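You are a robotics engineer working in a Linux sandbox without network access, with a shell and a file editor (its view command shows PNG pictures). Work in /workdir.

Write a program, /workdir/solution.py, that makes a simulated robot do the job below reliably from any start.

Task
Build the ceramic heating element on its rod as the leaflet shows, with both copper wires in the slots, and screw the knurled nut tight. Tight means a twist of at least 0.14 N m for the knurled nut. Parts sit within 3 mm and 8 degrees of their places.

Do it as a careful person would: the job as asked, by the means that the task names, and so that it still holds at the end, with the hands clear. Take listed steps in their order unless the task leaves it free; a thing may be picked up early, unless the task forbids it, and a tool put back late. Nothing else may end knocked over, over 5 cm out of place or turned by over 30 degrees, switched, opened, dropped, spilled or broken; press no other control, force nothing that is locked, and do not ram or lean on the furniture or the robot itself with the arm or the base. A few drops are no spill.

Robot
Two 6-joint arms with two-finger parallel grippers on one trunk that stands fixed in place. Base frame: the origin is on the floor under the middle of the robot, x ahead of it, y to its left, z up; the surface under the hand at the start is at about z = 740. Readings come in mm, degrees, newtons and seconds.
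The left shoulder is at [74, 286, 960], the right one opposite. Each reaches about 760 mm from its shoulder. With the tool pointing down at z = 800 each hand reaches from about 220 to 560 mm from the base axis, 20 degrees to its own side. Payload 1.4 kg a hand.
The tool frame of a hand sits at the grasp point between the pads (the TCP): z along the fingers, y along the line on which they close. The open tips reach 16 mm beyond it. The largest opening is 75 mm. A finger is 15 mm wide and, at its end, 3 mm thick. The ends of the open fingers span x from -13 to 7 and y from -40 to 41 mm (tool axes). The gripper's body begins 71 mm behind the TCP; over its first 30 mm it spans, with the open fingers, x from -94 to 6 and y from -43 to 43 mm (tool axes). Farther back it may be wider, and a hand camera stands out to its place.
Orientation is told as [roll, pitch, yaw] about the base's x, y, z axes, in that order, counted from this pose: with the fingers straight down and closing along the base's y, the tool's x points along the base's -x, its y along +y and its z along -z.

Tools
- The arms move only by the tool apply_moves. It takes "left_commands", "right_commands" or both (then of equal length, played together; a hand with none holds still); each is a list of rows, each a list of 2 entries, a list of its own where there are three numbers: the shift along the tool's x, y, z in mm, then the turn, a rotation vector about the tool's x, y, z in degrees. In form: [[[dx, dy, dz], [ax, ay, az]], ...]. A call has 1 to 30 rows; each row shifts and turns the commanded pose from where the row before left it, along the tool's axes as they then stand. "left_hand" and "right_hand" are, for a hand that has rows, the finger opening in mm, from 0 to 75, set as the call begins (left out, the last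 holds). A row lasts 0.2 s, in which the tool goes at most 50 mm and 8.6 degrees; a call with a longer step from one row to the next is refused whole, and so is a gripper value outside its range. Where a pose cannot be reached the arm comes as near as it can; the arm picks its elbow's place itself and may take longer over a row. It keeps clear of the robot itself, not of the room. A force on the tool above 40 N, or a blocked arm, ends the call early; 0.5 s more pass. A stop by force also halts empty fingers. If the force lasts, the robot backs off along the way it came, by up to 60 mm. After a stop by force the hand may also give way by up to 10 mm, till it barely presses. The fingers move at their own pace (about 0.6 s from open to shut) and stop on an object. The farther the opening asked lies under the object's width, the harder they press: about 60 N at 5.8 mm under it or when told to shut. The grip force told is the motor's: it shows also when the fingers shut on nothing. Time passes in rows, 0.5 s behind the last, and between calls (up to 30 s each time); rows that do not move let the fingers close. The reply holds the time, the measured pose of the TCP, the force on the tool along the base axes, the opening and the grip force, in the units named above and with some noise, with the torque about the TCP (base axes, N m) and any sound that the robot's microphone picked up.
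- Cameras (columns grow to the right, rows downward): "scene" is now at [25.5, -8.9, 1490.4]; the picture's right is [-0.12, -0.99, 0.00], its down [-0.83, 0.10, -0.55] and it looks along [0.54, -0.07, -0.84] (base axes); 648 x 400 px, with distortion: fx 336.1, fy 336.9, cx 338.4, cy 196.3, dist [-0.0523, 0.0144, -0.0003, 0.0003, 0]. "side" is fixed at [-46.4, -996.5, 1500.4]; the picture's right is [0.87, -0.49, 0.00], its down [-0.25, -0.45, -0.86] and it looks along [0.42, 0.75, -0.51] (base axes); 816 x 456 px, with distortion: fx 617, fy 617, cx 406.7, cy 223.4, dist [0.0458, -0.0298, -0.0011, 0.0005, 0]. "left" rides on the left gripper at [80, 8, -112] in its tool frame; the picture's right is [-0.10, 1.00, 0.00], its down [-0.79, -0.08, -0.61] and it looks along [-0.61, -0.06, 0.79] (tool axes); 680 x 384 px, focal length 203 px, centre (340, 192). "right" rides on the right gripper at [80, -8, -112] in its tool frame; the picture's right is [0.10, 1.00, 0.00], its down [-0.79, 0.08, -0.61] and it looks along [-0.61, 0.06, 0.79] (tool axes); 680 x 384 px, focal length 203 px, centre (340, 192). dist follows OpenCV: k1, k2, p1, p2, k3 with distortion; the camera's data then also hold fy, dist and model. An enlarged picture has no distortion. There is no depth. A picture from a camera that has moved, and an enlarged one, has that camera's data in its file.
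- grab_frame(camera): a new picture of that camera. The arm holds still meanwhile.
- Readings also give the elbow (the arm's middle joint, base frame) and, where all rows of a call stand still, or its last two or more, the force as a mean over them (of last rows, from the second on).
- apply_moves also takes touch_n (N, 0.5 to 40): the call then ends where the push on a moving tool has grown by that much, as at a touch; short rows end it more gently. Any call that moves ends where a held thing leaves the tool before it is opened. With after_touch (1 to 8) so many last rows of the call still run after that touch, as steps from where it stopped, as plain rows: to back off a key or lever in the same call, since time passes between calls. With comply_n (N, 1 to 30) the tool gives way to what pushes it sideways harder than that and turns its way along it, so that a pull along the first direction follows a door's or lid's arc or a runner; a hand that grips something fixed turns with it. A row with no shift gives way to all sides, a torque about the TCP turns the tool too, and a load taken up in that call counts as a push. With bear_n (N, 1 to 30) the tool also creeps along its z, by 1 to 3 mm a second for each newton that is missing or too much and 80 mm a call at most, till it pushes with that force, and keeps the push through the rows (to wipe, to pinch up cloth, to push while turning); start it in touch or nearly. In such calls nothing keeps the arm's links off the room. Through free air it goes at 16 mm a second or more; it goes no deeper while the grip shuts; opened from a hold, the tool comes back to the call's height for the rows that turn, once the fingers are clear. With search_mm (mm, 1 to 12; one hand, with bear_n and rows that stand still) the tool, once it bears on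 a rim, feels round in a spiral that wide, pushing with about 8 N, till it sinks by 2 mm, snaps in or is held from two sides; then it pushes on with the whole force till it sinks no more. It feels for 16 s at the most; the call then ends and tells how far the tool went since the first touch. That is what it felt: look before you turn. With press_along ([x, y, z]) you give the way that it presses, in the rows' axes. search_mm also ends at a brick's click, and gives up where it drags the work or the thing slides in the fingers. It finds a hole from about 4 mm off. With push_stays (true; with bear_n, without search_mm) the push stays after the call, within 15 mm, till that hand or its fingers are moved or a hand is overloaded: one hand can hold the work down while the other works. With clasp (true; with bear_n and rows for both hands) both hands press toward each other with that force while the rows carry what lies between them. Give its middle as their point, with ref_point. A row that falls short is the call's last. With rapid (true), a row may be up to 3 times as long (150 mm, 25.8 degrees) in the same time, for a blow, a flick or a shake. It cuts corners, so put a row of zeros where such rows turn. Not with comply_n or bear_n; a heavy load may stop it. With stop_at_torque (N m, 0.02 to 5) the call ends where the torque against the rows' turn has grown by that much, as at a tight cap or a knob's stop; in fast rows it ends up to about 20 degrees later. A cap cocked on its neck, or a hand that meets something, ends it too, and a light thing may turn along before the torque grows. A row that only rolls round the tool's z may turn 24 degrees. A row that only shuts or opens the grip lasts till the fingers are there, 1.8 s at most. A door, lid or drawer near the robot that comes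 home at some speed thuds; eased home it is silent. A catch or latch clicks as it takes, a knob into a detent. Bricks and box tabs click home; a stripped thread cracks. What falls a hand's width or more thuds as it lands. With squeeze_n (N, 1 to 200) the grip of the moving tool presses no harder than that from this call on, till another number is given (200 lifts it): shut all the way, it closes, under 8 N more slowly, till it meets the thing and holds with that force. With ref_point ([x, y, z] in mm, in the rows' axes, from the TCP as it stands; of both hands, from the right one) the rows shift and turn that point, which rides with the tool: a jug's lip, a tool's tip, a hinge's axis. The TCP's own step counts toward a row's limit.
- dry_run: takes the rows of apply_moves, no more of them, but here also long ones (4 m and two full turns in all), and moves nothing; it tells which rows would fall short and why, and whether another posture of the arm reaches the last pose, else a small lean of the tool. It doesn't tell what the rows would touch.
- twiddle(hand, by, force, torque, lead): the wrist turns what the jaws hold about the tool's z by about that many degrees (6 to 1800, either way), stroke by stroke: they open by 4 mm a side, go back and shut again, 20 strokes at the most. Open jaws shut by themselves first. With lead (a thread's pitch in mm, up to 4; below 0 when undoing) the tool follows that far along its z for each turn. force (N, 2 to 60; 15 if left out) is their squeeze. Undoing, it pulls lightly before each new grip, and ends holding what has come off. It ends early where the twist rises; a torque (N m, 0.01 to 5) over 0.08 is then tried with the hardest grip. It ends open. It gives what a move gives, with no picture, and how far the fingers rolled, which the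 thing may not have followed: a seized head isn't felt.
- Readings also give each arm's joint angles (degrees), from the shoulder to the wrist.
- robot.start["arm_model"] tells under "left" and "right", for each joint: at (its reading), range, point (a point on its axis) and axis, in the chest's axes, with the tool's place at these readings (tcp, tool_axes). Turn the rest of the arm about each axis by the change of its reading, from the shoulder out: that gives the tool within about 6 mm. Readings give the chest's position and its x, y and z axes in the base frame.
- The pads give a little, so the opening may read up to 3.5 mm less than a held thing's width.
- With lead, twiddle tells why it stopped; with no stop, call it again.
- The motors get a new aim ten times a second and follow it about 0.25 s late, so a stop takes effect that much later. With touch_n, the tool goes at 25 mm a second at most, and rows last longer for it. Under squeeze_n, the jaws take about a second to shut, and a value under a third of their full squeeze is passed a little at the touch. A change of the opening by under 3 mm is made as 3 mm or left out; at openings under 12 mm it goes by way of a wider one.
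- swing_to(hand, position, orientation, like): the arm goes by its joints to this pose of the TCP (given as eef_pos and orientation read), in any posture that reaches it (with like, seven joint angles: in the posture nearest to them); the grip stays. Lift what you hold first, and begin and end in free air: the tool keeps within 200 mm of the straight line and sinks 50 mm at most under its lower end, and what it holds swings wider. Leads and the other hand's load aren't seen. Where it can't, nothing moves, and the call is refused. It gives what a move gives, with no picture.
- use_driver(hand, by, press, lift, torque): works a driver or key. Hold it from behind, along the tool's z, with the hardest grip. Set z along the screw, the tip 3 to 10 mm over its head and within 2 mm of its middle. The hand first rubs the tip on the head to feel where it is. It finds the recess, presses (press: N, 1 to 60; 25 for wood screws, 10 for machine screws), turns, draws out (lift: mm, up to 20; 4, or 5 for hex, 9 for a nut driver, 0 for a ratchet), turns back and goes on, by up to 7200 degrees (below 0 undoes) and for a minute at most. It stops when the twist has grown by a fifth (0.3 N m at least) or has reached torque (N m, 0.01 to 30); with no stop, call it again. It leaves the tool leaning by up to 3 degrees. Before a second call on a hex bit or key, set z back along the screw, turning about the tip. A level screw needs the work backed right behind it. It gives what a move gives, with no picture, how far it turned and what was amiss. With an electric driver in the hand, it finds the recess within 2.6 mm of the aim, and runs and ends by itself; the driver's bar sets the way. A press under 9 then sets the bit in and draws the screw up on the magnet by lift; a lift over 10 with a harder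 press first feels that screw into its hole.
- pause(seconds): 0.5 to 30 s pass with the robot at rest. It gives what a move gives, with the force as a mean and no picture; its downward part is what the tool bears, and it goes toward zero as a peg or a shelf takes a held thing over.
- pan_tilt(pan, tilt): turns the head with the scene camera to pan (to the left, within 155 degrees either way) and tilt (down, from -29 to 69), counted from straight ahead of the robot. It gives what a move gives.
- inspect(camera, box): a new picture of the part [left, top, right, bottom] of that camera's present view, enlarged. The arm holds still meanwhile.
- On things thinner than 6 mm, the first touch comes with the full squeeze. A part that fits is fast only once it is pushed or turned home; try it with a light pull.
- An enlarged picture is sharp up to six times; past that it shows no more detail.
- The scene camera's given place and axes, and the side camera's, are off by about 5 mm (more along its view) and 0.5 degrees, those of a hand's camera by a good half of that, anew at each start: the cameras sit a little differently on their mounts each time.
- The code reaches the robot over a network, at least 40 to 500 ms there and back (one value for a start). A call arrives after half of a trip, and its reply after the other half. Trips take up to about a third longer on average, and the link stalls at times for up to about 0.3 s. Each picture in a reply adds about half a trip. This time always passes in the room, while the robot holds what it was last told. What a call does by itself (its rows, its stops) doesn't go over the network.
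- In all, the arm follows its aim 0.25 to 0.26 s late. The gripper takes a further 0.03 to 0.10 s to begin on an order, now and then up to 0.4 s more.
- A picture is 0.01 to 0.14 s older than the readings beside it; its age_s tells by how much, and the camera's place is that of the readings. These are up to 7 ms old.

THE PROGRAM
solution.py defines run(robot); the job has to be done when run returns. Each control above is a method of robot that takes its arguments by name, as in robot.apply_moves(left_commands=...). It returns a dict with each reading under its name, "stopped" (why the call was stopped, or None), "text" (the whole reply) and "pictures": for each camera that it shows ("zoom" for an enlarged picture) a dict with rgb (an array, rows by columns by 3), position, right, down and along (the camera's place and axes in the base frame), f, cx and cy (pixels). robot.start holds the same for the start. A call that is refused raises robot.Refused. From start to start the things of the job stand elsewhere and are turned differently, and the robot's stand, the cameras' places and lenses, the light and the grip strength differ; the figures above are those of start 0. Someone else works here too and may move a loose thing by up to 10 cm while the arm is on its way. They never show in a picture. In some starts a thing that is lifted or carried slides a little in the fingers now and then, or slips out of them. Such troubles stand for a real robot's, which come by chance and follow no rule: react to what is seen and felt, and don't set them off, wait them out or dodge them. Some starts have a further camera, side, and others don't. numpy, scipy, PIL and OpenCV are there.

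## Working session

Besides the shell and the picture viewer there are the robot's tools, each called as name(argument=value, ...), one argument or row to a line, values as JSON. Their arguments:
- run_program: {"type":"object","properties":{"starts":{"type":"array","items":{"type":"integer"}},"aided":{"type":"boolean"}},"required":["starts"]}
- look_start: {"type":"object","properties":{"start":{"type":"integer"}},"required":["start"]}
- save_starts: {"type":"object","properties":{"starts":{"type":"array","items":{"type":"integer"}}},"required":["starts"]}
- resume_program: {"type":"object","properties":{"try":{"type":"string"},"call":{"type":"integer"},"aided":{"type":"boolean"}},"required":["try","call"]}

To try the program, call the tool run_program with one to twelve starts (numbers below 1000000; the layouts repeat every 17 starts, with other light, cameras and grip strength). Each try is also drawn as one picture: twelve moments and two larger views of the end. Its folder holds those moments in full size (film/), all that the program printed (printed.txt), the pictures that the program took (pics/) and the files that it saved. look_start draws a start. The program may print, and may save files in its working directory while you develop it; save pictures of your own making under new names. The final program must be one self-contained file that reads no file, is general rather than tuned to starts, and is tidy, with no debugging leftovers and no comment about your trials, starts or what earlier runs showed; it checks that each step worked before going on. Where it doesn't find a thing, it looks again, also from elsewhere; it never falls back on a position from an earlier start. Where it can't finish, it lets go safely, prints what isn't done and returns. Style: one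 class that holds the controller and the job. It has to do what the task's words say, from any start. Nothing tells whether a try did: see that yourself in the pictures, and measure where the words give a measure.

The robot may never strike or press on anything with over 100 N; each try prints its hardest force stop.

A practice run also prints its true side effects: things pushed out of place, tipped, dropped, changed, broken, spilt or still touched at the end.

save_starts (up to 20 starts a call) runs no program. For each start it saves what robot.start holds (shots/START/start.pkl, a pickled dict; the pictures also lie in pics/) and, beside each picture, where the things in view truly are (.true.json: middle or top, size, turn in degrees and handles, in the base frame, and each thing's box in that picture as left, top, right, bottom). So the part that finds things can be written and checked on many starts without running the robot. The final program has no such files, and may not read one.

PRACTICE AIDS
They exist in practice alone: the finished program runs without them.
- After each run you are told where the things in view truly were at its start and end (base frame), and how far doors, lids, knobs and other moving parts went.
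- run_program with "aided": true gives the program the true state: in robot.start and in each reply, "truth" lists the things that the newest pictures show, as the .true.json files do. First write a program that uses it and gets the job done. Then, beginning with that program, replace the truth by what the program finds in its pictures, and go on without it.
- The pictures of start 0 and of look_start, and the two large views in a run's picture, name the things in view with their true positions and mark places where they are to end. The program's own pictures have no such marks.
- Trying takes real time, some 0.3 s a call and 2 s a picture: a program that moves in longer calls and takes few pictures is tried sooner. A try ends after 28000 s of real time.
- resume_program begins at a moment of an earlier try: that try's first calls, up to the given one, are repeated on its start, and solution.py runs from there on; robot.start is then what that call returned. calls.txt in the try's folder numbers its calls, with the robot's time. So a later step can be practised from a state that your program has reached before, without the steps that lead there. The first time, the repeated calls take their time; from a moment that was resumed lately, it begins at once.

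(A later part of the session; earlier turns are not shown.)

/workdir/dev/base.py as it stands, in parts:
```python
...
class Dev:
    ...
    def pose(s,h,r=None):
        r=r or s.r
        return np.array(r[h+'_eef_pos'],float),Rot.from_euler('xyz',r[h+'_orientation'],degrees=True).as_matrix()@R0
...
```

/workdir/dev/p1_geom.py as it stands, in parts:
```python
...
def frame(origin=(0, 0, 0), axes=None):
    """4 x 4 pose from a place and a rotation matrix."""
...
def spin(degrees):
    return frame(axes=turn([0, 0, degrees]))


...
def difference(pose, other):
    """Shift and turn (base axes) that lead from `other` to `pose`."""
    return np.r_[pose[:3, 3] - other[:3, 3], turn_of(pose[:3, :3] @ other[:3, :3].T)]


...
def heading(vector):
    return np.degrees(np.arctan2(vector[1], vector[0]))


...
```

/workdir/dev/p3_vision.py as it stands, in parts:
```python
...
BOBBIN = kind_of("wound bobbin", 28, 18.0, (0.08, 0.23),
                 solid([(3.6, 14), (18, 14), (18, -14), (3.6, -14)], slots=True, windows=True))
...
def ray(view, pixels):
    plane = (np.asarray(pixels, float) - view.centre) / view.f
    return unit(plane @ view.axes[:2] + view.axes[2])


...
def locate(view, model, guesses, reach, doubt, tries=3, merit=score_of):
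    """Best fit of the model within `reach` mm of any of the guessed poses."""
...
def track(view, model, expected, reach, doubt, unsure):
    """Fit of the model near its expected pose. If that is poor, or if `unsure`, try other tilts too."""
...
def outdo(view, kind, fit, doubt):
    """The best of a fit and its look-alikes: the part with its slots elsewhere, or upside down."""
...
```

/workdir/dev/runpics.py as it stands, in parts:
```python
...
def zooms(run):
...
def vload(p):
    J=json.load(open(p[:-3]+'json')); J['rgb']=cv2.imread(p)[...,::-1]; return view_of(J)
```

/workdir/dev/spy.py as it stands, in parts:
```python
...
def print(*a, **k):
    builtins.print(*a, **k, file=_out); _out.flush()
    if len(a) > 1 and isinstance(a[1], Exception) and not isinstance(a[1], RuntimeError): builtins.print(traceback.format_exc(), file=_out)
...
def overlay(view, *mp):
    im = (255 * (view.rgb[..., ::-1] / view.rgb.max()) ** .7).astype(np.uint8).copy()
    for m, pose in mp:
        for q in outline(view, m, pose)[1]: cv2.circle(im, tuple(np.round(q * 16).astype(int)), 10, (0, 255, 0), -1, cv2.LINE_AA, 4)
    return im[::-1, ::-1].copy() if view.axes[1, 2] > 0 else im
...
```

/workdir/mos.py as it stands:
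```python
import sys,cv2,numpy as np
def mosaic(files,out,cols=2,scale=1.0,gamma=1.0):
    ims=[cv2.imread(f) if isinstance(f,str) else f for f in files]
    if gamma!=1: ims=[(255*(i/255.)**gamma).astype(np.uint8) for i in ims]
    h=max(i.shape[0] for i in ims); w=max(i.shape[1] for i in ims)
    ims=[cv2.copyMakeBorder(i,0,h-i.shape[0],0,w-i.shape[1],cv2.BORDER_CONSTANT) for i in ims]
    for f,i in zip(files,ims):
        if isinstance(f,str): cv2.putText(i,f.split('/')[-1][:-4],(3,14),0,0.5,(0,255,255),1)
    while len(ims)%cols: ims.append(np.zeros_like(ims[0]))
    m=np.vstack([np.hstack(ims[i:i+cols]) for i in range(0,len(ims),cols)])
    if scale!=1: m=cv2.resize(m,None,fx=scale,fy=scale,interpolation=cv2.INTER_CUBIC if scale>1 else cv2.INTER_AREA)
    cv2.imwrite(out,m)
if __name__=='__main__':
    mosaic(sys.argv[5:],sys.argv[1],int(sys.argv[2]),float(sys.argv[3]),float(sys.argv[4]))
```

View /workdir/pics/end_053.png

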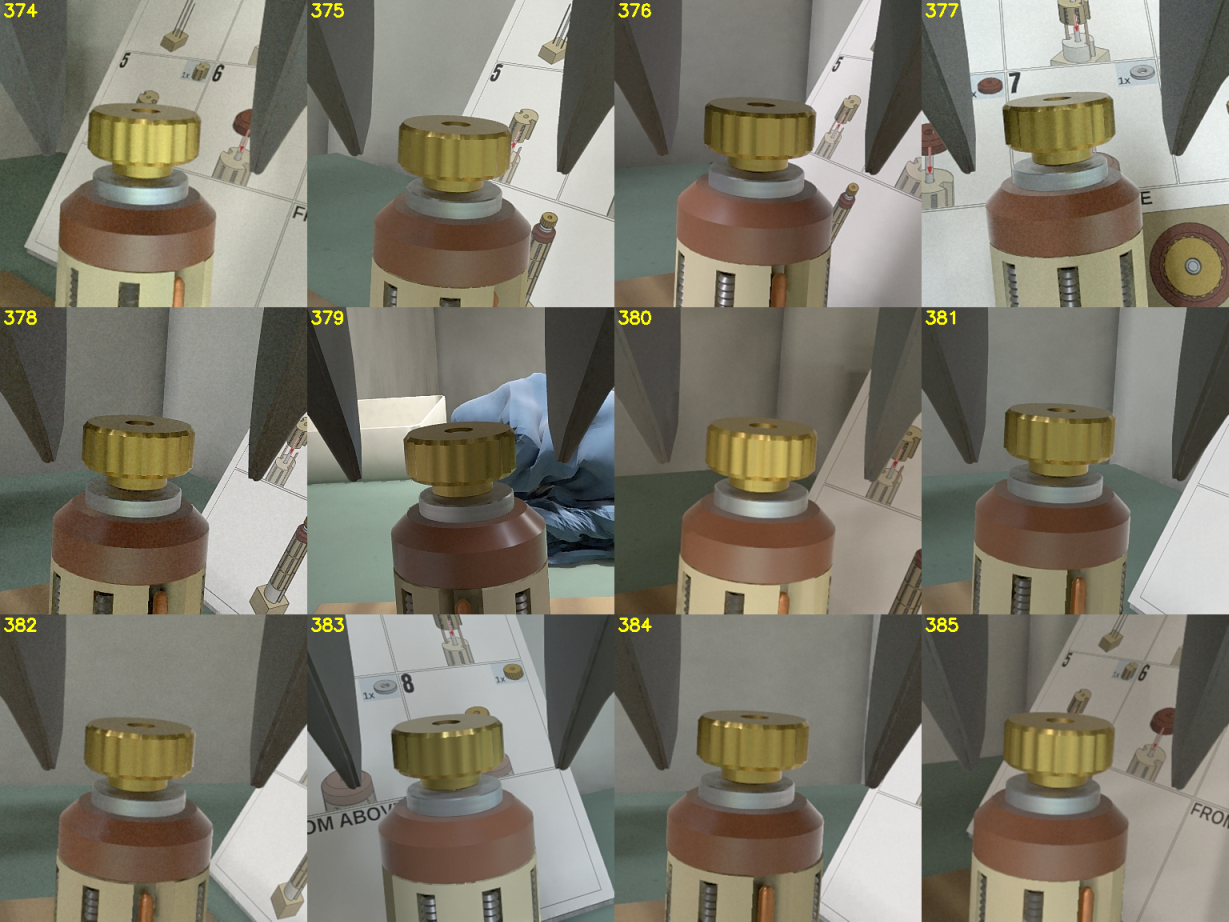

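run_program(
  starts=[386,387,388,389,390,391,394,395,400,401,405,407],
)

```text
start 386: the program ran to its end; ended at 1058 s after 630 calls; force stops 0; side effects: none; picture: runs/054_start386/film.png
truly, at the start (base frame, mm): cold spacer middle [612.0, -145.0, 763.0], turned -179.0 degrees; wound bobbin middle [523.0, 342.0, 766.0], turned -173.0 degrees; wound bobbin middle [414.0, 196.0, 766.0], turned 95.0 degrees; wound bobbin middle [510.0, 410.0, 754.0], turned 21.0 degrees; end disc middle [550.0, -110.0, 767.0], turned -90.0 degrees; thick washer middle [460.0, -10.0, 763.0], turned -90.0 degrees; knurled nut middle [445.0, -136.0, 759.0], turned -7.0 degrees; element head middle [520.0, 100.0, 833.0], turned -90.0 degrees; element kit board middle [520.0, 100.0, 754.0], turned -90.0 degrees; blue t-shirt middle [472.0, -348.0, 784.0], its own corners (two of the hem, then the upper outer ends) [[378.0, -356.0, 743.0], [482.0, -329.0, 742.0], [391.0, -476.0, 752.0], [403.0, -288.0, 741.0]], the middle of its top edge [582.0, -379.0, 744.0], 12% lying open
truly, at the end (base frame, mm): cold spacer middle [520.0, 99.0, 789.0], turned -96.0 degrees; wound bobbin middle [520.0, 100.0, 842.0], turned 88.0 degrees; wound bobbin middle [520.0, 99.0, 814.0], turned 90.0 degrees; wound bobbin middle [520.0, 99.0, 870.0], turned -92.0 degrees; end disc middle [520.0, 99.0, 890.0], turned -105.0 degrees; thick washer middle [520.0, 99.0, 898.0], turned -141.0 degrees; knurled nut middle [520.0, 100.0, 908.0], turned 3.0 degrees; blue t-shirt middle [472.0, -348.0, 784.0], its own corners (two of the hem, then the upper outer ends) [[378.0, -356.0, 743.0], [482.0, -329.0, 742.0], [391.0, -476.0, 752.0], [403.0, -288.0, 741.0]], the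 middle of its top edge [582.0, -379.0, 744.0], 12% lying open; folded blue t-shirt middle [381.0, -702.0, 769.0], turned -89.0 degrees; folded blue t-shirt middle [387.0, -698.0, 749.0], turned -91.0 degrees
Setback: the end disc does not show in the fingers
The nut is seated and withstands a twist of 0.34 N m.
The element is built and its nut is tight.

start 387: the program ran to its end; ended at 1380 s after 549 calls; force stops 0; side effects: none; picture: runs/054_start387/film.png
truly, at the start (base frame, mm): cold spacer middle [539.0, 53.0, 763.0], turned 151.0 degrees; wound bobbin middle [508.0, 248.0, 754.0], turned -55.0 degrees; wound bobbin middle [415.0, 189.0, 766.0], turned -143.0 degrees; wound bobbin middle [639.0, -60.0, 766.0], turned 45.0 degrees; end disc middle [550.0, -260.0, 767.0], turned -90.0 degrees; thick washer middle [460.0, -160.0, 763.0], turned -90.0 degrees; knurled nut middle [505.0, -177.0, 759.0], turned 180.0 degrees; blue t-shirt middle [472.0, -498.0, 784.0], its own corners (two of the hem, then the upper outer ends) [[378.0, -506.0, 743.0], [482.0, -479.0, 742.0], [391.0, -626.0, 752.0], [403.0, -438.0, 741.0]], the middle of its top edge [582.0, -529.0, 744.0], 12% lying open
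truly, at the end (base frame, mm): cold spacer middle [519.0, -50.0, 789.0], turned 88.0 degrees; wound bobbin middle [520.0, -51.0, 842.0], turned -92.0 degrees; wound bobbin middle [520.0, -50.0, 814.0], turned 88.0 degrees; wound bobbin middle [520.0, -51.0, 870.0], turned -91.0 degrees; end disc middle [520.0, -51.0, 890.0], turned 6.0 degrees; thick washer middle [520.0, -51.0, 898.0], turned -91.0 degrees; knurled nut middle [520.0, -50.0, 908.0], turned 140.0 degrees; blue t-shirt middle [472.0, -498.0, 784.0], its own corners (two of the hem, then the upper outer ends) [[378.0, -506.0, 743.0], [482.0, -479.0, 742.0], [391.0, -626.0, 752.0], [403.0, -438.0, 741.0]], the middle of its top edge [582.0, -529.0, 744.0], 12% lying open
Setback: stopped in row 5 (right hand): the held thing left the tool; the commanded pose is now the measured one
The nut is seated and withstands a twist of 0.45 N m.
The element is built and its nut is tight.

start 388: the program ran to its end; ended at 815 s after 541 calls; force stops 0; side effects: none; picture: runs/054_start388/film.png
truly, at the start (base frame, mm): cold spacer middle [582.0, 95.0, 763.0], turned 87.0 degrees; wound bobbin middle [632.0, 46.0, 766.0], turned 94.0 degrees; wound bobbin middle [465.0, 260.0, 766.0], turned -172.0 degrees; wound bobbin middle [560.0, 293.0, 754.0], turned 68.0 degrees; end disc middle [550.0, -210.0, 767.0], turned -90.0 degrees; thick washer middle [460.0, -110.0, 763.0], turned -90.0 degrees; knurled nut middle [361.0, -113.0, 747.0], turned -15.0 degrees; element head middle [520.0, 0.0, 833.0], turned -90.0 degrees; element kit board middle [520.0, 0.0, 754.0], turned -90.0 degrees; blue t-shirt middle [472.0, -448.0, 784.0], its own corners (two of the hem, then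 the upper outer ends) [[378.0, -456.0, 743.0], [482.0, -429.0, 742.0], [391.0, -576.0, 752.0], [403.0, -388.0, 741.0]], the middle of its top edge [582.0, -479.0, 744.0], 12% lying open
truly, at the end (base frame, mm): cold spacer middle [520.0, 0.0, 789.0], turned 90.0 degrees; wound bobbin middle [520.0, 0.0, 842.0], turned 90.0 degrees; wound bobbin middle [520.0, -1.0, 814.0], turned 90.0 degrees; wound bobbin middle [520.0, 0.0, 870.0], turned 90.0 degrees; end disc middle [520.0, 0.0, 890.0], turned -97.0 degrees; thick washer middle [520.0, -1.0, 898.0], turned -120.0 degrees; knurled nut middle [520.0, 0.0, 908.0], turned -9.0 degrees; blue t-shirt middle [472.0, -448.0, 784.0], its own corners (two of the hem, then the upper outer ends) [[378.0, -456.0, 743.0], [482.0, -429.0, 742.0], [391.0, -576.0, 752.0], [403.0, -388.0, 741.0]], the middle of its top edge [582.0, -479.0, 744.0], 12% lying open
The nut is seated and withstands a twist of 0.39 N m.
The element is built and its nut is tight.

start 389: the program ran to its end; ended at 856 s after 544 calls; force stops 0; side effects: none; picture: runs/054_start389/film.png
truly, at the start (base frame, mm): cold spacer middle [635.0, 111.0, 763.0], turned 38.0 degrees; wound bobbin middle [627.0, -75.0, 766.0], turned 78.0 degrees; wound bobbin middle [474.0, 232.0, 766.0], turned -26.0 degrees; wound bobbin middle [477.0, 336.0, 760.0], turned -81.0 degrees; end disc middle [550.0, -160.0, 767.0], turned -90.0 degrees; thick washer middle [460.0, -60.0, 763.0], turned -90.0 degrees; knurled nut middle [425.0, -3.0, 759.0], turned -110.0 degrees; element head middle [520.0, 50.0, 833.0], turned -90.0 degrees; element kit board middle [520.0, 50.0, 754.0], turned -90.0 degrees; blue t-shirt middle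 [472.0, -398.0, 784.0], its own corners (two of the hem, then the upper outer ends) [[378.0, -406.0, 743.0], [482.0, -379.0, 742.0], [391.0, -526.0, 752.0], [403.0, -338.0, 741.0]], the middle of its top edge [582.0, -429.0, 744.0], 12% lying open
truly, at the end (base frame, mm): cold spacer middle [519.0, 49.0, 789.0], turned 89.0 degrees; wound bobbin middle [519.0, 49.0, 814.0], turned 91.0 degrees; wound bobbin middle [519.0, 50.0, 842.0], turned -91.0 degrees; wound bobbin middle [519.0, 50.0, 870.0], turned -89.0 degrees; end disc middle [520.0, 49.0, 890.0], turned -52.0 degrees; thick washer middle [520.0, 49.0, 898.0], turned -90.0 degrees; knurled nut middle [520.0, 49.0, 908.0], turned -108.0 degrees; blue t-shirt middle [472.0, -398.0, 784.0], its own corners (two of the hem, then the upper outer ends) [[378.0, -406.0, 743.0], [482.0, -379.0, 742.0], [391.0, -526.0, 752.0], [403.0, -338.0, 741.0]], the middle of its top edge [582.0, -429.0, 744.0], 12% lying open
Setback: the wound bobbin is not where it was
The nut is seated and withstands a twist of 0.30 N m.
The element is built and its nut is tight.

start 390: the program ran to its end; ended at 1214 s after 673 calls; force stops 0; side effects: none; picture: runs/054_start390/film.png
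truly, at the start (base frame, mm): cold spacer middle [659.0, 27.0, 759.0], turned -62.0 degrees; wound bobbin middle [554.0, 206.0, 766.0], turned -111.0 degrees; wound bobbin middle [399.0, 154.0, 766.0], turned 72.0 degrees; wound bobbin middle [468.0, 249.0, 754.0], turned -129.0 degrees; end disc middle [550.0, -260.0, 767.0], turned -90.0 degrees; thick washer middle [460.0, -160.0, 763.0], turned -90.0 degrees; knurled nut middle [496.0, -330.0, 752.0], turned -4.0 degrees; blue t-shirt middle [472.0, -498.0, 784.0], its own corners (two of the hem, then the upper outer ends) [[378.0, -506.0, 743.0], [482.0, -479.0, 742.0], [391.0, -626.0, 752.0], [403.0, -438.0, 741.0]], the middle of its top edge [582.0, -529.0, 744.0], 12% lying open; folded blue t-shirt middle [381.0, -852.0, 769.0], turned -89.0 degrees; folded blue t-shirt middle [387.0, -848.0, 749.0], turned -91.0 degrees
truly, at the end (base frame, mm): cold spacer middle [519.0, -51.0, 789.0], turned -91.0 degrees; wound bobbin middle [520.0, -50.0, 842.0], turned -91.0 degrees; wound bobbin middle [520.0, -51.0, 814.0], turned 88.0 degrees; wound bobbin middle [520.0, -50.0, 870.0], turned -90.0 degrees; end disc middle [520.0, -50.0, 890.0], turned 8.0 degrees; thick washer middle [521.0, -50.0, 898.0], turned -153.0 degrees; knurled nut middle [520.0, -50.0, 908.0], turned 163.0 degrees; blue t-shirt middle [472.0, -498.0, 783.0], its own corners (two of the hem, then the upper outer ends) [[378.0, -506.0, 743.0], [482.0, -479.0, 742.0], [391.0, -627.0, 752.0], [403.0, -438.0, 741.0]], the middle of its top edge [582.0, -529.0, 744.0], 12% lying open
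The nut is seated and withstands a twist of 0.55 N m.
The element is built and its nut is tight.

start 391: the program ran to its end; ended at 980 s after 638 calls; force stops 0; side effects: none; picture: runs/054_start391/film.png
truly, at the start (base frame, mm): cold spacer middle [382.0, 55.0, 760.0], turned 141.0 degrees; wound bobbin middle [493.0, 160.0, 766.0], turned -31.0 degrees; wound bobbin middle [571.0, -28.0, 766.0], turned 73.0 degrees; wound bobbin middle [686.0, -137.0, 757.0], turned -87.0 degrees; end disc middle [550.0, -310.0, 767.0], turned -90.0 degrees; thick washer middle [460.0, -210.0, 763.0], turned -90.0 degrees; knurled nut middle [396.0, -57.0, 759.0], turned -78.0 degrees; element head middle [520.0, -100.0, 833.0], turned -90.0 degrees; element kit board middle [520.0, -100.0, 754.0], turned -90.0 degrees; blue t-shirt middle [472.0, -548.0, 784.0], its own corners (two of the hem, then the upper outer ends) [[378.0, -556.0, 743.0], [482.0, -529.0, 742.0], [391.0, -676.0, 752.0], [403.0, -488.0, 741.0]], the middle of its top edge [582.0, -579.0, 744.0], 12% lying open
truly, at the end (base frame, mm): cold spacer middle [520.0, -101.0, 789.0], turned 89.0 degrees; wound bobbin middle [520.0, -101.0, 814.0], turned -90.0 degrees; wound bobbin middle [520.0, -100.0, 842.0], turned 90.0 degrees; wound bobbin middle [520.0, -101.0, 870.0], turned -91.0 degrees; end disc middle [520.0, -101.0, 890.0], turned -109.0 degrees; thick washer middle [520.0, -101.0, 898.0], turned -158.0 degrees; knurled nut middle [520.0, -100.0, 908.0], turned -75.0 degrees; blue t-shirt middle [472.0, -548.0, 784.0], its own corners (two of the hem, then the upper outer ends) [[378.0, -556.0, 743.0], [482.0, -529.0, 742.0], [391.0, -676.0, 752.0],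 [403.0, -488.0, 741.0]], the middle of its top edge [582.0, -579.0, 744.0], 12% lying open
Setback: stopped in row 5 (right hand): the held thing left the tool; the commanded pose is now the measured one
Setback: the wound bobbin is not where it was
Setback: stopped in row 5 (right hand): the held thing left the tool; the commanded pose is now the measured one
The nut is seated and withstands a twist of 0.42 N m.
The element is built and its nut is tight.

start 394: the program ran to its end; ended at 778 s after 499 calls; force stops 0; side effects: none; picture: runs/054_start394/film.png
truly, at the start (base frame, mm): cold spacer middle [624.0, -198.0, 763.0], turned -177.0 degrees; wound bobbin middle [472.0, 154.0, 766.0], turned 71.0 degrees; wound bobbin middle [408.0, 180.0, 766.0], turned -130.0 degrees; wound bobbin middle [525.0, 188.0, 766.0], turned -2.0 degrees; end disc middle [550.0, -210.0, 767.0], turned -90.0 degrees; thick washer middle [460.0, -110.0, 763.0], turned -90.0 degrees; knurled nut middle [372.0, -66.0, 747.0], turned 1.0 degrees; element head middle [520.0, 0.0, 833.0], turned -90.0 degrees; element kit board middle [520.0, 0.0, 754.0], turned -90.0 degrees; blue t-shirt middle [472.0, -448.0, 784.0], its own corners (two of the hem, then the upper outer ends) [[378.0, -456.0, 743.0], [482.0, -429.0, 742.0], [391.0, -576.0, 752.0], [403.0, -388.0, 741.0]], the middle of its top edge [582.0, -479.0, 744.0], 12% lying open
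truly, at the end (base frame, mm): cold spacer middle [520.0, 0.0, 789.0], turned -91.0 degrees; wound bobbin middle [519.0, 0.0, 842.0], turned 90.0 degrees; wound bobbin middle [520.0, 0.0, 814.0], turned -91.0 degrees; wound bobbin middle [520.0, 0.0, 870.0], turned -92.0 degrees; end disc middle [519.0, 0.0, 890.0], turned -33.0 degrees; thick washer middle [519.0, 0.0, 898.0], turned -155.0 degrees; knurled nut middle [520.0, 0.0, 908.0], turned 72.0 degrees; blue t-shirt middle [472.0, -448.0, 784.0], its own corners (two of the hem, then the upper outer ends) [[378.0, -456.0, 743.0], [482.0, -429.0, 742.0], [391.0, -576.0, 752.0], [403.0, -388.0, 741.0]], the middle of its top edge [582.0, -479.0, 744.0], 12% lying open
Setback: the wound bobbin is not where it was
The nut is seated and withstands a twist of 0.31 N m.
The element is built and its nut is tight.

start 395: the program ran to its end; ended at 978 s after 551 calls; force stops 0; side effects: none; picture: runs/054_start395/film.png
truly, at the start (base frame, mm): cold spacer middle [569.0, -308.0, 751.0], turned -11.0 degrees; wound bobbin middle [573.0, -81.0, 766.0], turned 169.0 degrees; wound bobbin middle [461.0, 229.0, 766.0], turned -165.0 degrees; wound bobbin middle [584.0, 214.0, 766.0], turned 56.0 degrees; end disc middle [550.0, -210.0, 767.0], turned -90.0 degrees; thick washer middle [460.0, -110.0, 763.0], turned -90.0 degrees; knurled nut middle [370.0, -33.0, 747.0], turned 41.0 degrees; blue t-shirt middle [472.0, -448.0, 784.0], its own corners (two of the hem, then the upper outer ends) [[378.0, -456.0, 743.0], [482.0, -429.0, 742.0], [391.0, -576.0, 752.0], [403.0, -388.0, 741.0]], the middle of its top edge [582.0, -479.0, 744.0], 12% lying open; element head middle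 [520.0, 0.0, 833.0], turned -90.0 degrees; element kit board middle [520.0, 0.0, 754.0], turned -90.0 degrees; folded blue t-shirt middle [381.0, -802.0, 769.0], turned -89.0 degrees; folded blue t-shirt middle [387.0, -798.0, 749.0], turned -91.0 degrees
truly, at the end (base frame, mm): cold spacer middle [520.0, -1.0, 789.0], turned 88.0 degrees; wound bobbin middle [520.0, -1.0, 870.0], turned 88.0 degrees; wound bobbin middle [520.0, 0.0, 842.0], turned 89.0 degrees; wound bobbin middle [520.0, 0.0, 814.0], turned 89.0 degrees; end disc middle [520.0, -1.0, 890.0], turned 10.0 degrees; thick washer middle [520.0, -1.0, 898.0], turned -156.0 degrees; knurled nut middle [520.0, 0.0, 908.0], turned 13.0 degrees; blue t-shirt middle [472.0, -448.0, 784.0], its own corners (two of the hem, then the upper outer ends) [[378.0, -456.0, 743.0], [482.0, -429.0, 742.0], [391.0, -576.0, 752.0], [403.0, -388.0, 741.0]], the middle of its top edge [582.0, -479.0, 744.0], 12% lying open
Setback: stopped in row 5 (right hand): the held thing left the tool; the commanded pose is now the measured one
The nut is seated and withstands a twist of 0.42 N m.
The element is built and its nut is tight.

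start 400: the program ran to its end; ended at 1101 s after 586 calls; force stops 0; side effects: none; picture: runs/054_start400/film.png
truly, at the start (base frame, mm): cold spacer middle [415.0, 204.0, 763.0], turned 168.0 degrees; wound bobbin middle [639.0, 39.0, 766.0], turned 137.0 degrees; wound bobbin middle [401.0, 139.0, 766.0], turned 95.0 degrees; wound bobbin middle [622.0, -62.0, 766.0], turned 75.0 degrees; end disc middle [550.0, -160.0, 767.0], turned -90.0 degrees; thick washer middle [460.0, -60.0, 763.0], turned -90.0 degrees; knurled nut middle [466.0, -231.0, 749.0], turned -84.0 degrees; blue t-shirt middle [472.0, -398.0, 784.0], its own corners (two of the hem, then the upper outer ends) [[378.0, -406.0, 743.0], [482.0, -379.0, 742.0], [391.0, -526.0, 752.0], [403.0, -338.0, 741.0]], the middle of its top edge [582.0, -429.0, 744.0], 12% lying open; folded blue t-shirt middle [381.0, -752.0, 769.0], turned -89.0 degrees; folded blue t-shirt middle [387.0, -748.0, 749.0], turned -91.0 degrees
truly, at the end (base frame, mm): cold spacer middle [520.0, 51.0, 789.0], turned -88.0 degrees; wound bobbin middle [521.0, 50.0, 842.0], turned 89.0 degrees; wound bobbin middle [520.0, 50.0, 814.0], turned 88.0 degrees; wound bobbin middle [519.0, 50.0, 870.0], turned 88.0 degrees; end disc middle [520.0, 49.0, 890.0], turned -80.0 degrees; thick washer middle [520.0, 49.0, 898.0], turned -106.0 degrees; knurled nut middle [520.0, 50.0, 908.0], turned 62.0 degrees; blue t-shirt middle [472.0, -398.0, 784.0], its own corners (two of the hem, then the upper outer ends) [[378.0, -406.0, 743.0], [482.0, -379.0, 742.0], [391.0, -526.0, 752.0], [403.0, -338.0, 741.0]], the middle of its top edge [582.0, -429.0, 744.0], 12% lying open
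Setback: stopped in row 5 (right hand): the held thing left the tool; the commanded pose is now the measured one
The nut is seated and withstands a twist of 0.44 N m.
The element is built and its nut is tight.

start 401: the program ran to its end; ended at 1059 s after 567 calls; force stops 0; side effects: none; picture: runs/054_start401/film.png
truly, at the start (base frame, mm): cold spacer middle [493.0, 83.0, 763.0], turned -6.0 degrees; wound bobbin middle [515.0, 283.0, 761.0], turned 55.0 degrees; wound bobbin middle [485.0, 183.0, 766.0], turned 21.0 degrees; wound bobbin middle [619.0, 214.0, 766.0], turned -43.0 degrees; end disc middle [550.0, -210.0, 767.0], turned -90.0 degrees; thick washer middle [460.0, -110.0, 763.0], turned -90.0 degrees; knurled nut middle [436.0, 20.0, 759.0], turned 94.0 degrees; blue t-shirt middle [472.0, -448.0, 784.0], its own corners (two of the hem, then the upper outer ends) [[378.0, -456.0, 743.0], [482.0, -429.0, 742.0], [391.0, -576.0, 752.0], [403.0, -388.0, 741.0]], the middle of its top edge [582.0, -479.0, 744.0], 12% lying open; folded blue t-shirt middle [381.0, -802.0, 769.0], turned -89.0 degrees
truly, at the end (base frame, mm): cold spacer middle [521.0, 0.0, 789.0], turned 91.0 degrees; wound bobbin middle [521.0, 0.0, 870.0], turned -92.0 degrees; wound bobbin middle [521.0, 0.0, 842.0], turned 89.0 degrees; wound bobbin middle [520.0, 0.0, 814.0], turned -91.0 degrees; end disc middle [521.0, 0.0, 890.0], turned 6.0 degrees; thick washer middle [521.0, 0.0, 898.0], turned -137.0 degrees; knurled nut middle [520.0, 0.0, 908.0], turned 79.0 degrees; blue t-shirt middle [472.0, -448.0, 784.0], its own corners (two of the hem, then the upper outer ends) [[378.0, -456.0, 743.0], [482.0, -429.0, 742.0], [391.0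, -576.0, 752.0], [403.0, -388.0, 741.0]], the middle of its top edge [582.0, -479.0, 744.0], 12% lying open
Setback: stopped in row 5 (left hand): the held thing left the tool; the commanded pose is now the measured one
Setback: the wound bobbin is not where it was
The nut is seated and withstands a twist of 0.32 N m.
The element is built and its nut is tight.

start 405: the program ran to its end; ended at 973 s after 559 calls; force stops 0; side effects: none; picture: runs/054_start405/film.png
truly, at the start (base frame, mm): cold spacer middle [582.0, 95.0, 763.0], turned 87.0 degrees; wound bobbin middle [632.0, 46.0, 766.0], turned 94.0 degrees; wound bobbin middle [465.0, 260.0, 766.0], turned -172.0 degrees; wound bobbin middle [560.0, 293.0, 754.0], turned 68.0 degrees; end disc middle [550.0, -210.0, 767.0], turned -90.0 degrees; thick washer middle [460.0, -110.0, 763.0], turned -90.0 degrees; knurled nut middle [361.0, -113.0, 747.0], turned -15.0 degrees; element head middle [520.0, 0.0, 833.0], turned -90.0 degrees; element kit board middle [520.0, 0.0, 754.0], turned -90.0 degrees; blue t-shirt middle [472.0, -447.0, 784.0], its own corners (two of the hem, then the upper outer ends) [[378.0, -455.0, 743.0], [482.0, -428.0, 742.0], [391.0, -576.0, 752.0], [403.0, -388.0, 741.0]], the middle of its top edge [582.0, -479.0, 744.0], 12% lying open
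truly, at the end (base frame, mm): cold spacer middle [520.0, 0.0, 789.0], turned 90.0 degrees; wound bobbin middle [520.0, 0.0, 814.0], turned 90.0 degrees; wound bobbin middle [519.0, 0.0, 842.0], turned 90.0 degrees; wound bobbin middle [519.0, 0.0, 870.0], turned 89.0 degrees; end disc middle [520.0, 0.0, 890.0], turned -86.0 degrees; thick washer middle [520.0, -1.0, 898.0], turned -43.0 degrees; knurled nut middle [520.0, 0.0, 908.0], turned 30.0 degrees; blue t-shirt middle [472.0, -447.0, 784.0], its own corners (two of the hem, then the upper outer ends) [[378.0, -455.0, 743.0], [482.0, -428.0, 742.0], [391.0, -576.0, 752.0], [403.0, -388.0, 741.0]], the middle of its top edge [582.0, -479.0, 744.0], 12% lying open
The nut is seated and withstands a twist of 0.48 N m.
The element is built and its nut is tight.

start 407: the program ran to its end; ended at 1003 s after 572 calls; force stops 0; side effects: none; picture: runs/054_start407/film.png
truly, at the start (base frame, mm): cold spacer middle [659.0, 27.0, 759.0], turned -62.0 degrees; wound bobbin middle [554.0, 206.0, 766.0], turned -111.0 degrees; wound bobbin middle [399.0, 154.0, 766.0], turned 72.0 degrees; wound bobbin middle [468.0, 249.0, 754.0], turned -129.0 degrees; end disc middle [550.0, -260.0, 767.0], turned -90.0 degrees; thick washer middle [460.0, -160.0, 763.0], turned -90.0 degrees; knurled nut middle [496.0, -330.0, 752.0], turned -4.0 degrees; element head middle [520.0, -50.0, 833.0], turned -90.0 degrees; element kit board middle [520.0, -50.0, 754.0], turned -90.0 degrees; blue t-shirt middle [472.0, -498.0, 784.0], its own corners (two of the hem, then the upper outer ends) [[378.0, -506.0, 743.0], [482.0, -479.0, 742.0], [391.0, -626.0, 752.0], [403.0, -438.0, 741.0]],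 the middle of its top edge [582.0, -529.0, 744.0], 12% lying open
truly, at the end (base frame, mm): cold spacer middle [520.0, -49.0, 789.0], turned -92.0 degrees; wound bobbin middle [520.0, -50.0, 842.0], turned -92.0 degrees; wound bobbin middle [520.0, -50.0, 814.0], turned 91.0 degrees; wound bobbin middle [521.0, -50.0, 870.0], turned -92.0 degrees; end disc middle [520.0, -50.0, 890.0], turned -103.0 degrees; thick washer middle [520.0, -51.0, 898.0], turned -92.0 degrees; knurled nut middle [520.0, -50.0, 908.0], turned 142.0 degrees; blue t-shirt middle [472.0, -497.0, 782.0], its own corners (two of the hem, then the upper outer ends) [[378.0, -506.0, 743.0], [482.0, -479.0, 742.0], [392.0, -627.0, 752.0], [403.0, -438.0, 741.0]], the middle of its top edge [582.0, -529.0, 744.0], 12% lying open
The nut is seated and withstands a twist of 0.50 N m.
The element is built and its nut is tight.
```

```bash
cd /workdir/dev && OMP_NUM_THREADS=1 python3 endpics.py 054; cat slippics.py; cat callpics.py; cat runpics.py; head -3 ../runs/054_start386/calls.txt; grep -c . ../runs/054_start386/calls.txt; grep -h "Setback" ../runs/05[34]_*/printed.txt | sed 's/row [0-9]* ([a-z]* hand)//' | sort | uniq -c; grep -l "left the tool" ../runs/05[34]_*/printed.txt | wc -l
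```

```text
import sys,glob,cv2,numpy as np; sys.path.insert(0,'/workdir')
from mos import mosaic
ims=[]
for d in sorted(glob.glob('/workdir/runs/%s_*'%sys.argv[1])):
    F=sorted(glob.glob(d+'/pics/*_zoom.png'),key=lambda p:int(p.split('/')[-1].split('_')[0]))
    S=[l[9:].strip() for l in open(d+'/printed.txt') if l.startswith('Setback')]
    n=k=0
    for l in open(d+'/calls.txt'):
        l=l.split()
        if l[3]=='inspect': n+=1
        if l[3]=='pause':
            im=cv2.imread(F[n-1])[::-1,::-1]; h,w=im.shape[:2]; im=im[:,w//2-h*6//10:w//2+h*6//10]
            im=(255*(im/im.max())**.7).astype(np.uint8).copy(); s=S[k] if k<len(S) else '?'; k+=1
            cv2.putText(im,d[-3:]+' '+l[0]+' '+('slip' if 'left the tool' in s else s[-24:]),(4,24),0,.75,(0,255,255),2); ims.append(im)
mosaic(ims,'/workdir/pics/slip_%s.png'%sys.argv[1],5,0.55)
import sys,glob,cv2,json,numpy as np; sys.path.insert(0,'/workdir')
from mos import mosaic
ims=[]; d='/workdir/runs/'+sys.argv[1]; want=[int(a) for a in sys.argv[2:]]
F=sorted(glob.glob(d+'/pics/*_zoom.png'),key=lambda p:int(p.split('/')[-1].split('_')[0])); n=0
for l in open(d+'/calls.txt'):
    l=l.split()
    if l[3]=='inspect':
        n+=1
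        if int(l[0]) in want:
            J=json.load(open(F[n-1][:-3]+'json')); print(l[0],l[1],{k:np.round(J[k],2).tolist() for k in('position','along') if k in J} or J)
            im=cv2.imread(F[n-1]); im=im[::-1,::-1] if J.get('down',[0,0,1])[2]>0 else im
            im=(255*(im/im.max())**.7).astype(np.uint8).copy(); cv2.putText(im,l[0],(4,24),0,.75,(0,255,255),2); ims.append(im)
mosaic(ims,'/workdir/pics/m1.png',2,0.85)
from lib import *
import glob, json
def zooms(run):
    d='/workdir/runs/'+run
    F=sorted(glob.glob(d+'/pics/*_zoom.png'),key=lambda p:int(p.split('/')[-1].split('_')[0])); n=0; out={}
    for l in open(d+'/calls.txt'):
        l=l.split()
        if l[3]=='inspect':
            n+=1
            if n<=len(F): out[int(l[0])]=F[n-1]
    return out
def vload(p):
    J=json.load(open(p[:-3]+'json')); J['rgb']=cv2.imread(p)[...,::-1]; return view_of(J)
1 2.2 s apply_moves
2 4.2 s apply_moves
3 5.4 s pan_tilt
630
     12 Setback: stopped in : the held thing left the tool; the commanded pose is now the measured one
      1 Setback: the end disc does not show in the fingers
      7 Setback: the wound bobbin is not where it was
9
```

View /workdir/pics/end_054.png

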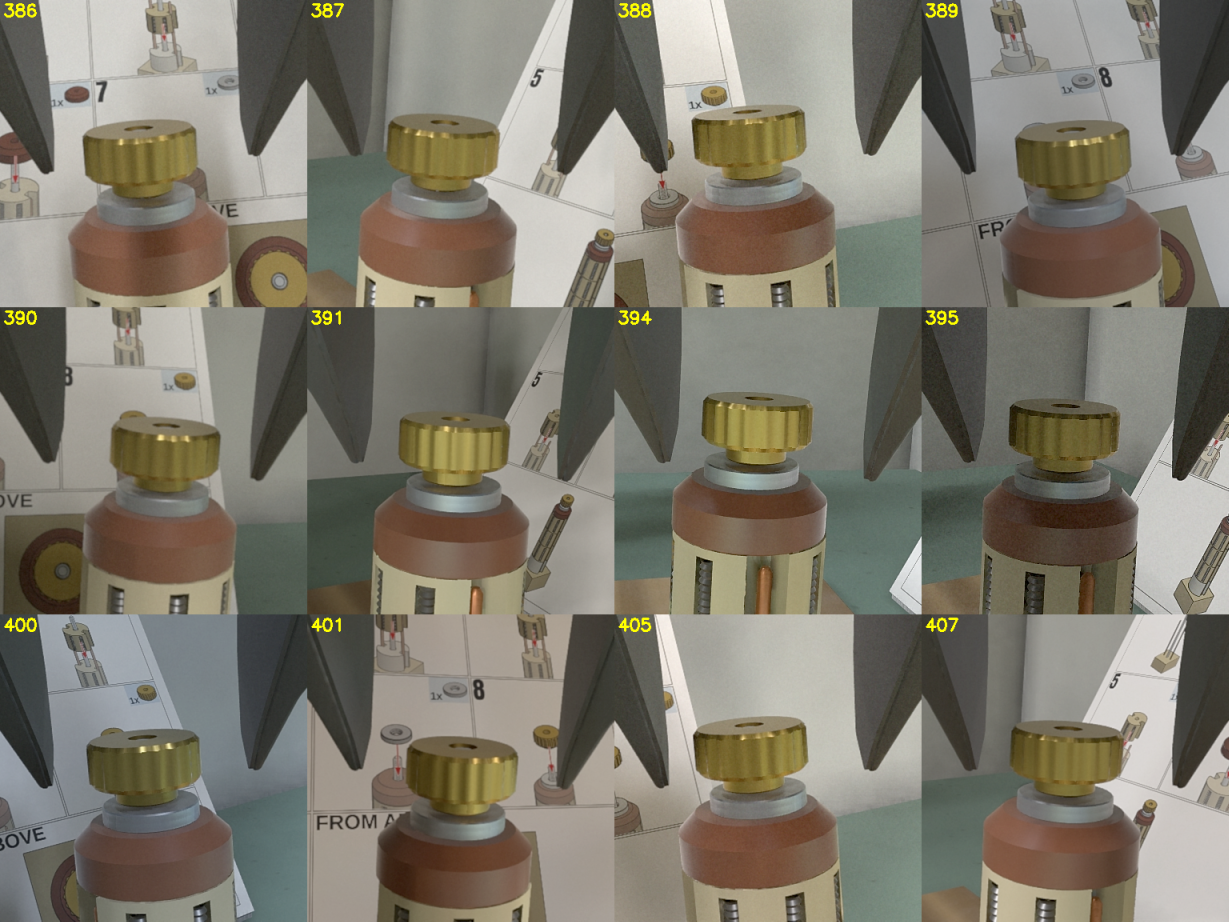

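```bash
cd /workdir/dev && OMP_NUM_THREADS=1 python3 slippics.py '05[34]' && cp '../pics/slip_05[34].png' ../pics/slip_053_054.png
```

```text
(no output)
```

View /workdir/pics/slip_053_054.png

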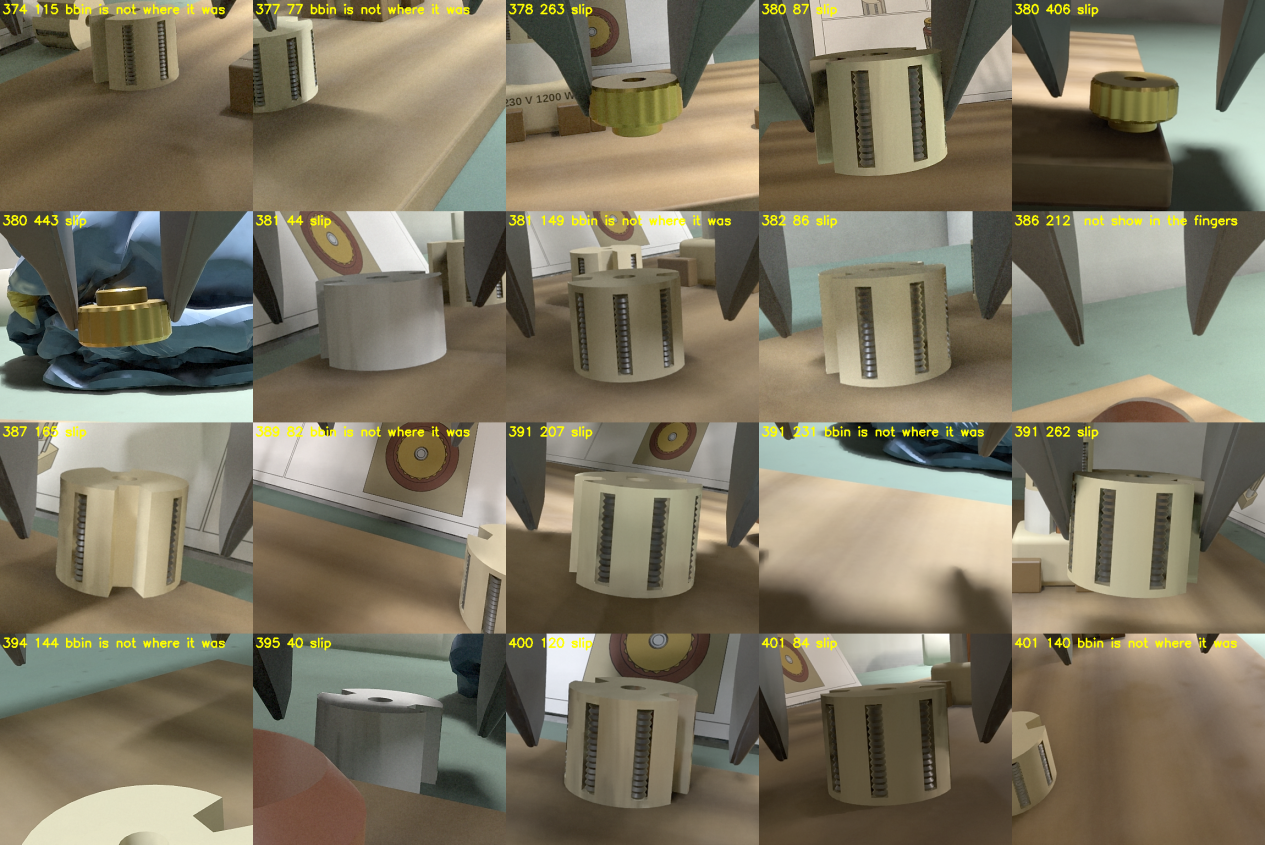

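```bash
cd /workdir/dev && sed -n 136,160p ../runs/053_start381/calls.txt && cat > t82.py <<'E'
from runpics import *
Z=zooms('053_start381'); C=[c for c in Z if 138<=c<=148]; ims=[]; prev=None
for c in C:
    v=vload(Z[c])
    if v.eye[2]>1200: continue
    r=ray(v,v.size/2); spot=v.eye+r*(770-v.eye[2])/r[2]
    f=locate(v,BOBBIN.model,[frame(spot)@spin(a) for a in range(0,180,15)],40,(20,5),10); f=outdo(v,BOBBIN,f,(20,5))
    print(c,'best',round(f.score,2),f.pose[:3,3],round(heading(f.pose[:3,0])%180),'aimed at',spot)
    if prev is not None:
        t=track(v,BOBBIN.model,prev,8,(5,2,1.2),False); print('   tracked from the best fit before',round(t.score,2),difference(t.pose,prev))
    prev=f.pose; ims.append(overlay(v,(BOBBIN.model,f.pose)))
mosaic(ims,'/workdir/pics/m1.png',2,.8)
E
OMP_NUM_THREADS=1 python3 t82.py
```

```text
136 263.9 s apply_moves
137 268.2 s apply_moves
138 268.4 s inspect
139 270.4 s dry_run
140 274.1 s apply_moves
141 274.3 s inspect
142 276.5 s apply_moves
143 280.2 s apply_moves
144 284.0 s apply_moves
145 284.2 s inspect
146 285.7 s apply_moves
147 289.4 s apply_moves
148 289.7 s inspect
149 291.6 s pause
150 292.6 s apply_moves
151 294.3 s apply_moves
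152 295.2 s apply_moves
153 298.4 s apply_moves
154 298.6 s inspect
155 299.2 s inspect
156 300.0 s inspect
157 303.4 s inspect
158 305.1 s inspect
159 305.4 s inspect
160 305.7 s inspect
141 best 0.28 [415.84 186.98 797.95] 174 aimed at [431.25 195.68 770.  ]
145 best 0.8 [464.14 139.89 765.52] 42 aimed at [451.47 150.84 770.  ]
   tracked from the best fit before 0.25 [ 6.54  4.88 -5.98  3.33  0.7   4.31]
148 best 0.86 [464.15 139.33 765.74] 42 aimed at [453.68 147.12 770.  ]
   tracked from the best fit before 0.86 [-0.03 -0.54  0.23 -0.02 -0.04  0.01]
```

View /workdir/pics/m1.png

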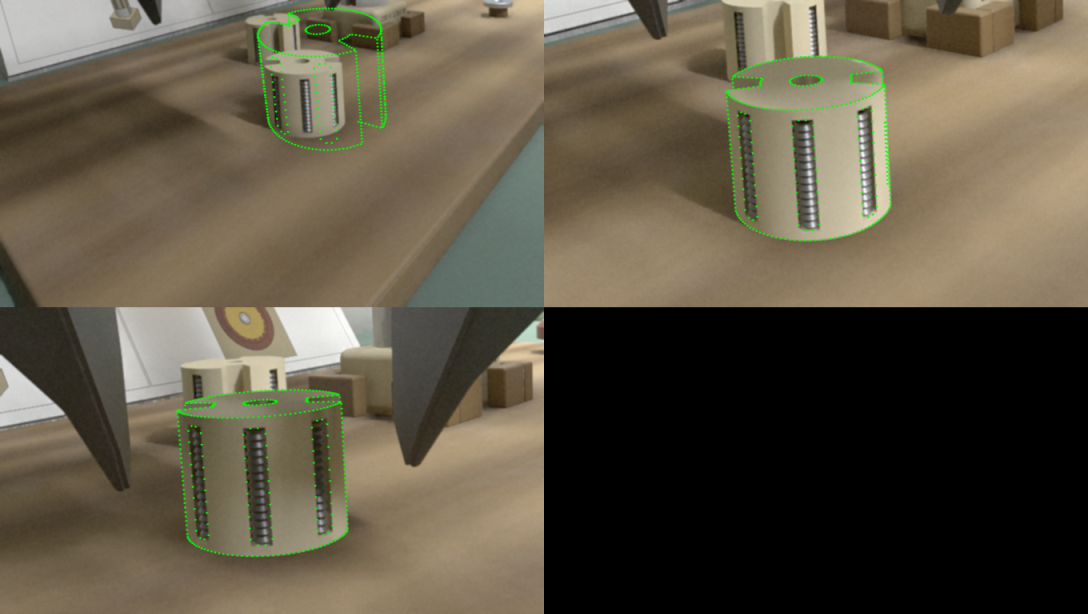

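```bash
cd /workdir && cmp solution.py runs/053_start374/solution.py && cmp solution.py runs/054_start407/solution.py && echo "tested file"; grep -nE "open\(|pickle|truth|imwrite|imread|note_|TODO|debug|time\.sleep|\bstart [0-9]" solution.py; grep -nE "^(import|from|class) |print\(" solution.py; python3 - <<'E'
import ast,re
s=open('/workdir/solution.py').read(); t=ast.parse(s)
names=[n.name for n in ast.walk(t) if isinstance(n,ast.FunctionDef)]+[x.id for n in t.body if isinstance(n,ast.Assign) for x in n.targets if isinstance(x,ast.Name)]
print('unused:',[n for n in names if len(re.findall(r'\b'+n+r'\b',s))<2])
E
```

```text
tested file
8:from functools import partial
9:from itertools import product
10:from types import SimpleNamespace as Record
12:import cv2
13:import numpy as np
14:from scipy.spatial.transform import Rotation
732:class Job:
1492:                print(f"The nut is seated and withstands a twist of {twist:.2f} N m.")
1548:            print("Setback:", setback)
1567:                print("Setback:", setback)
1579:            print("The element is built and its nut is tight.")
1582:            print("Not done: " + ", ".join(undone) + ".")
1591:            print("Stopped:", problem)
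unused: ['__init__']
```

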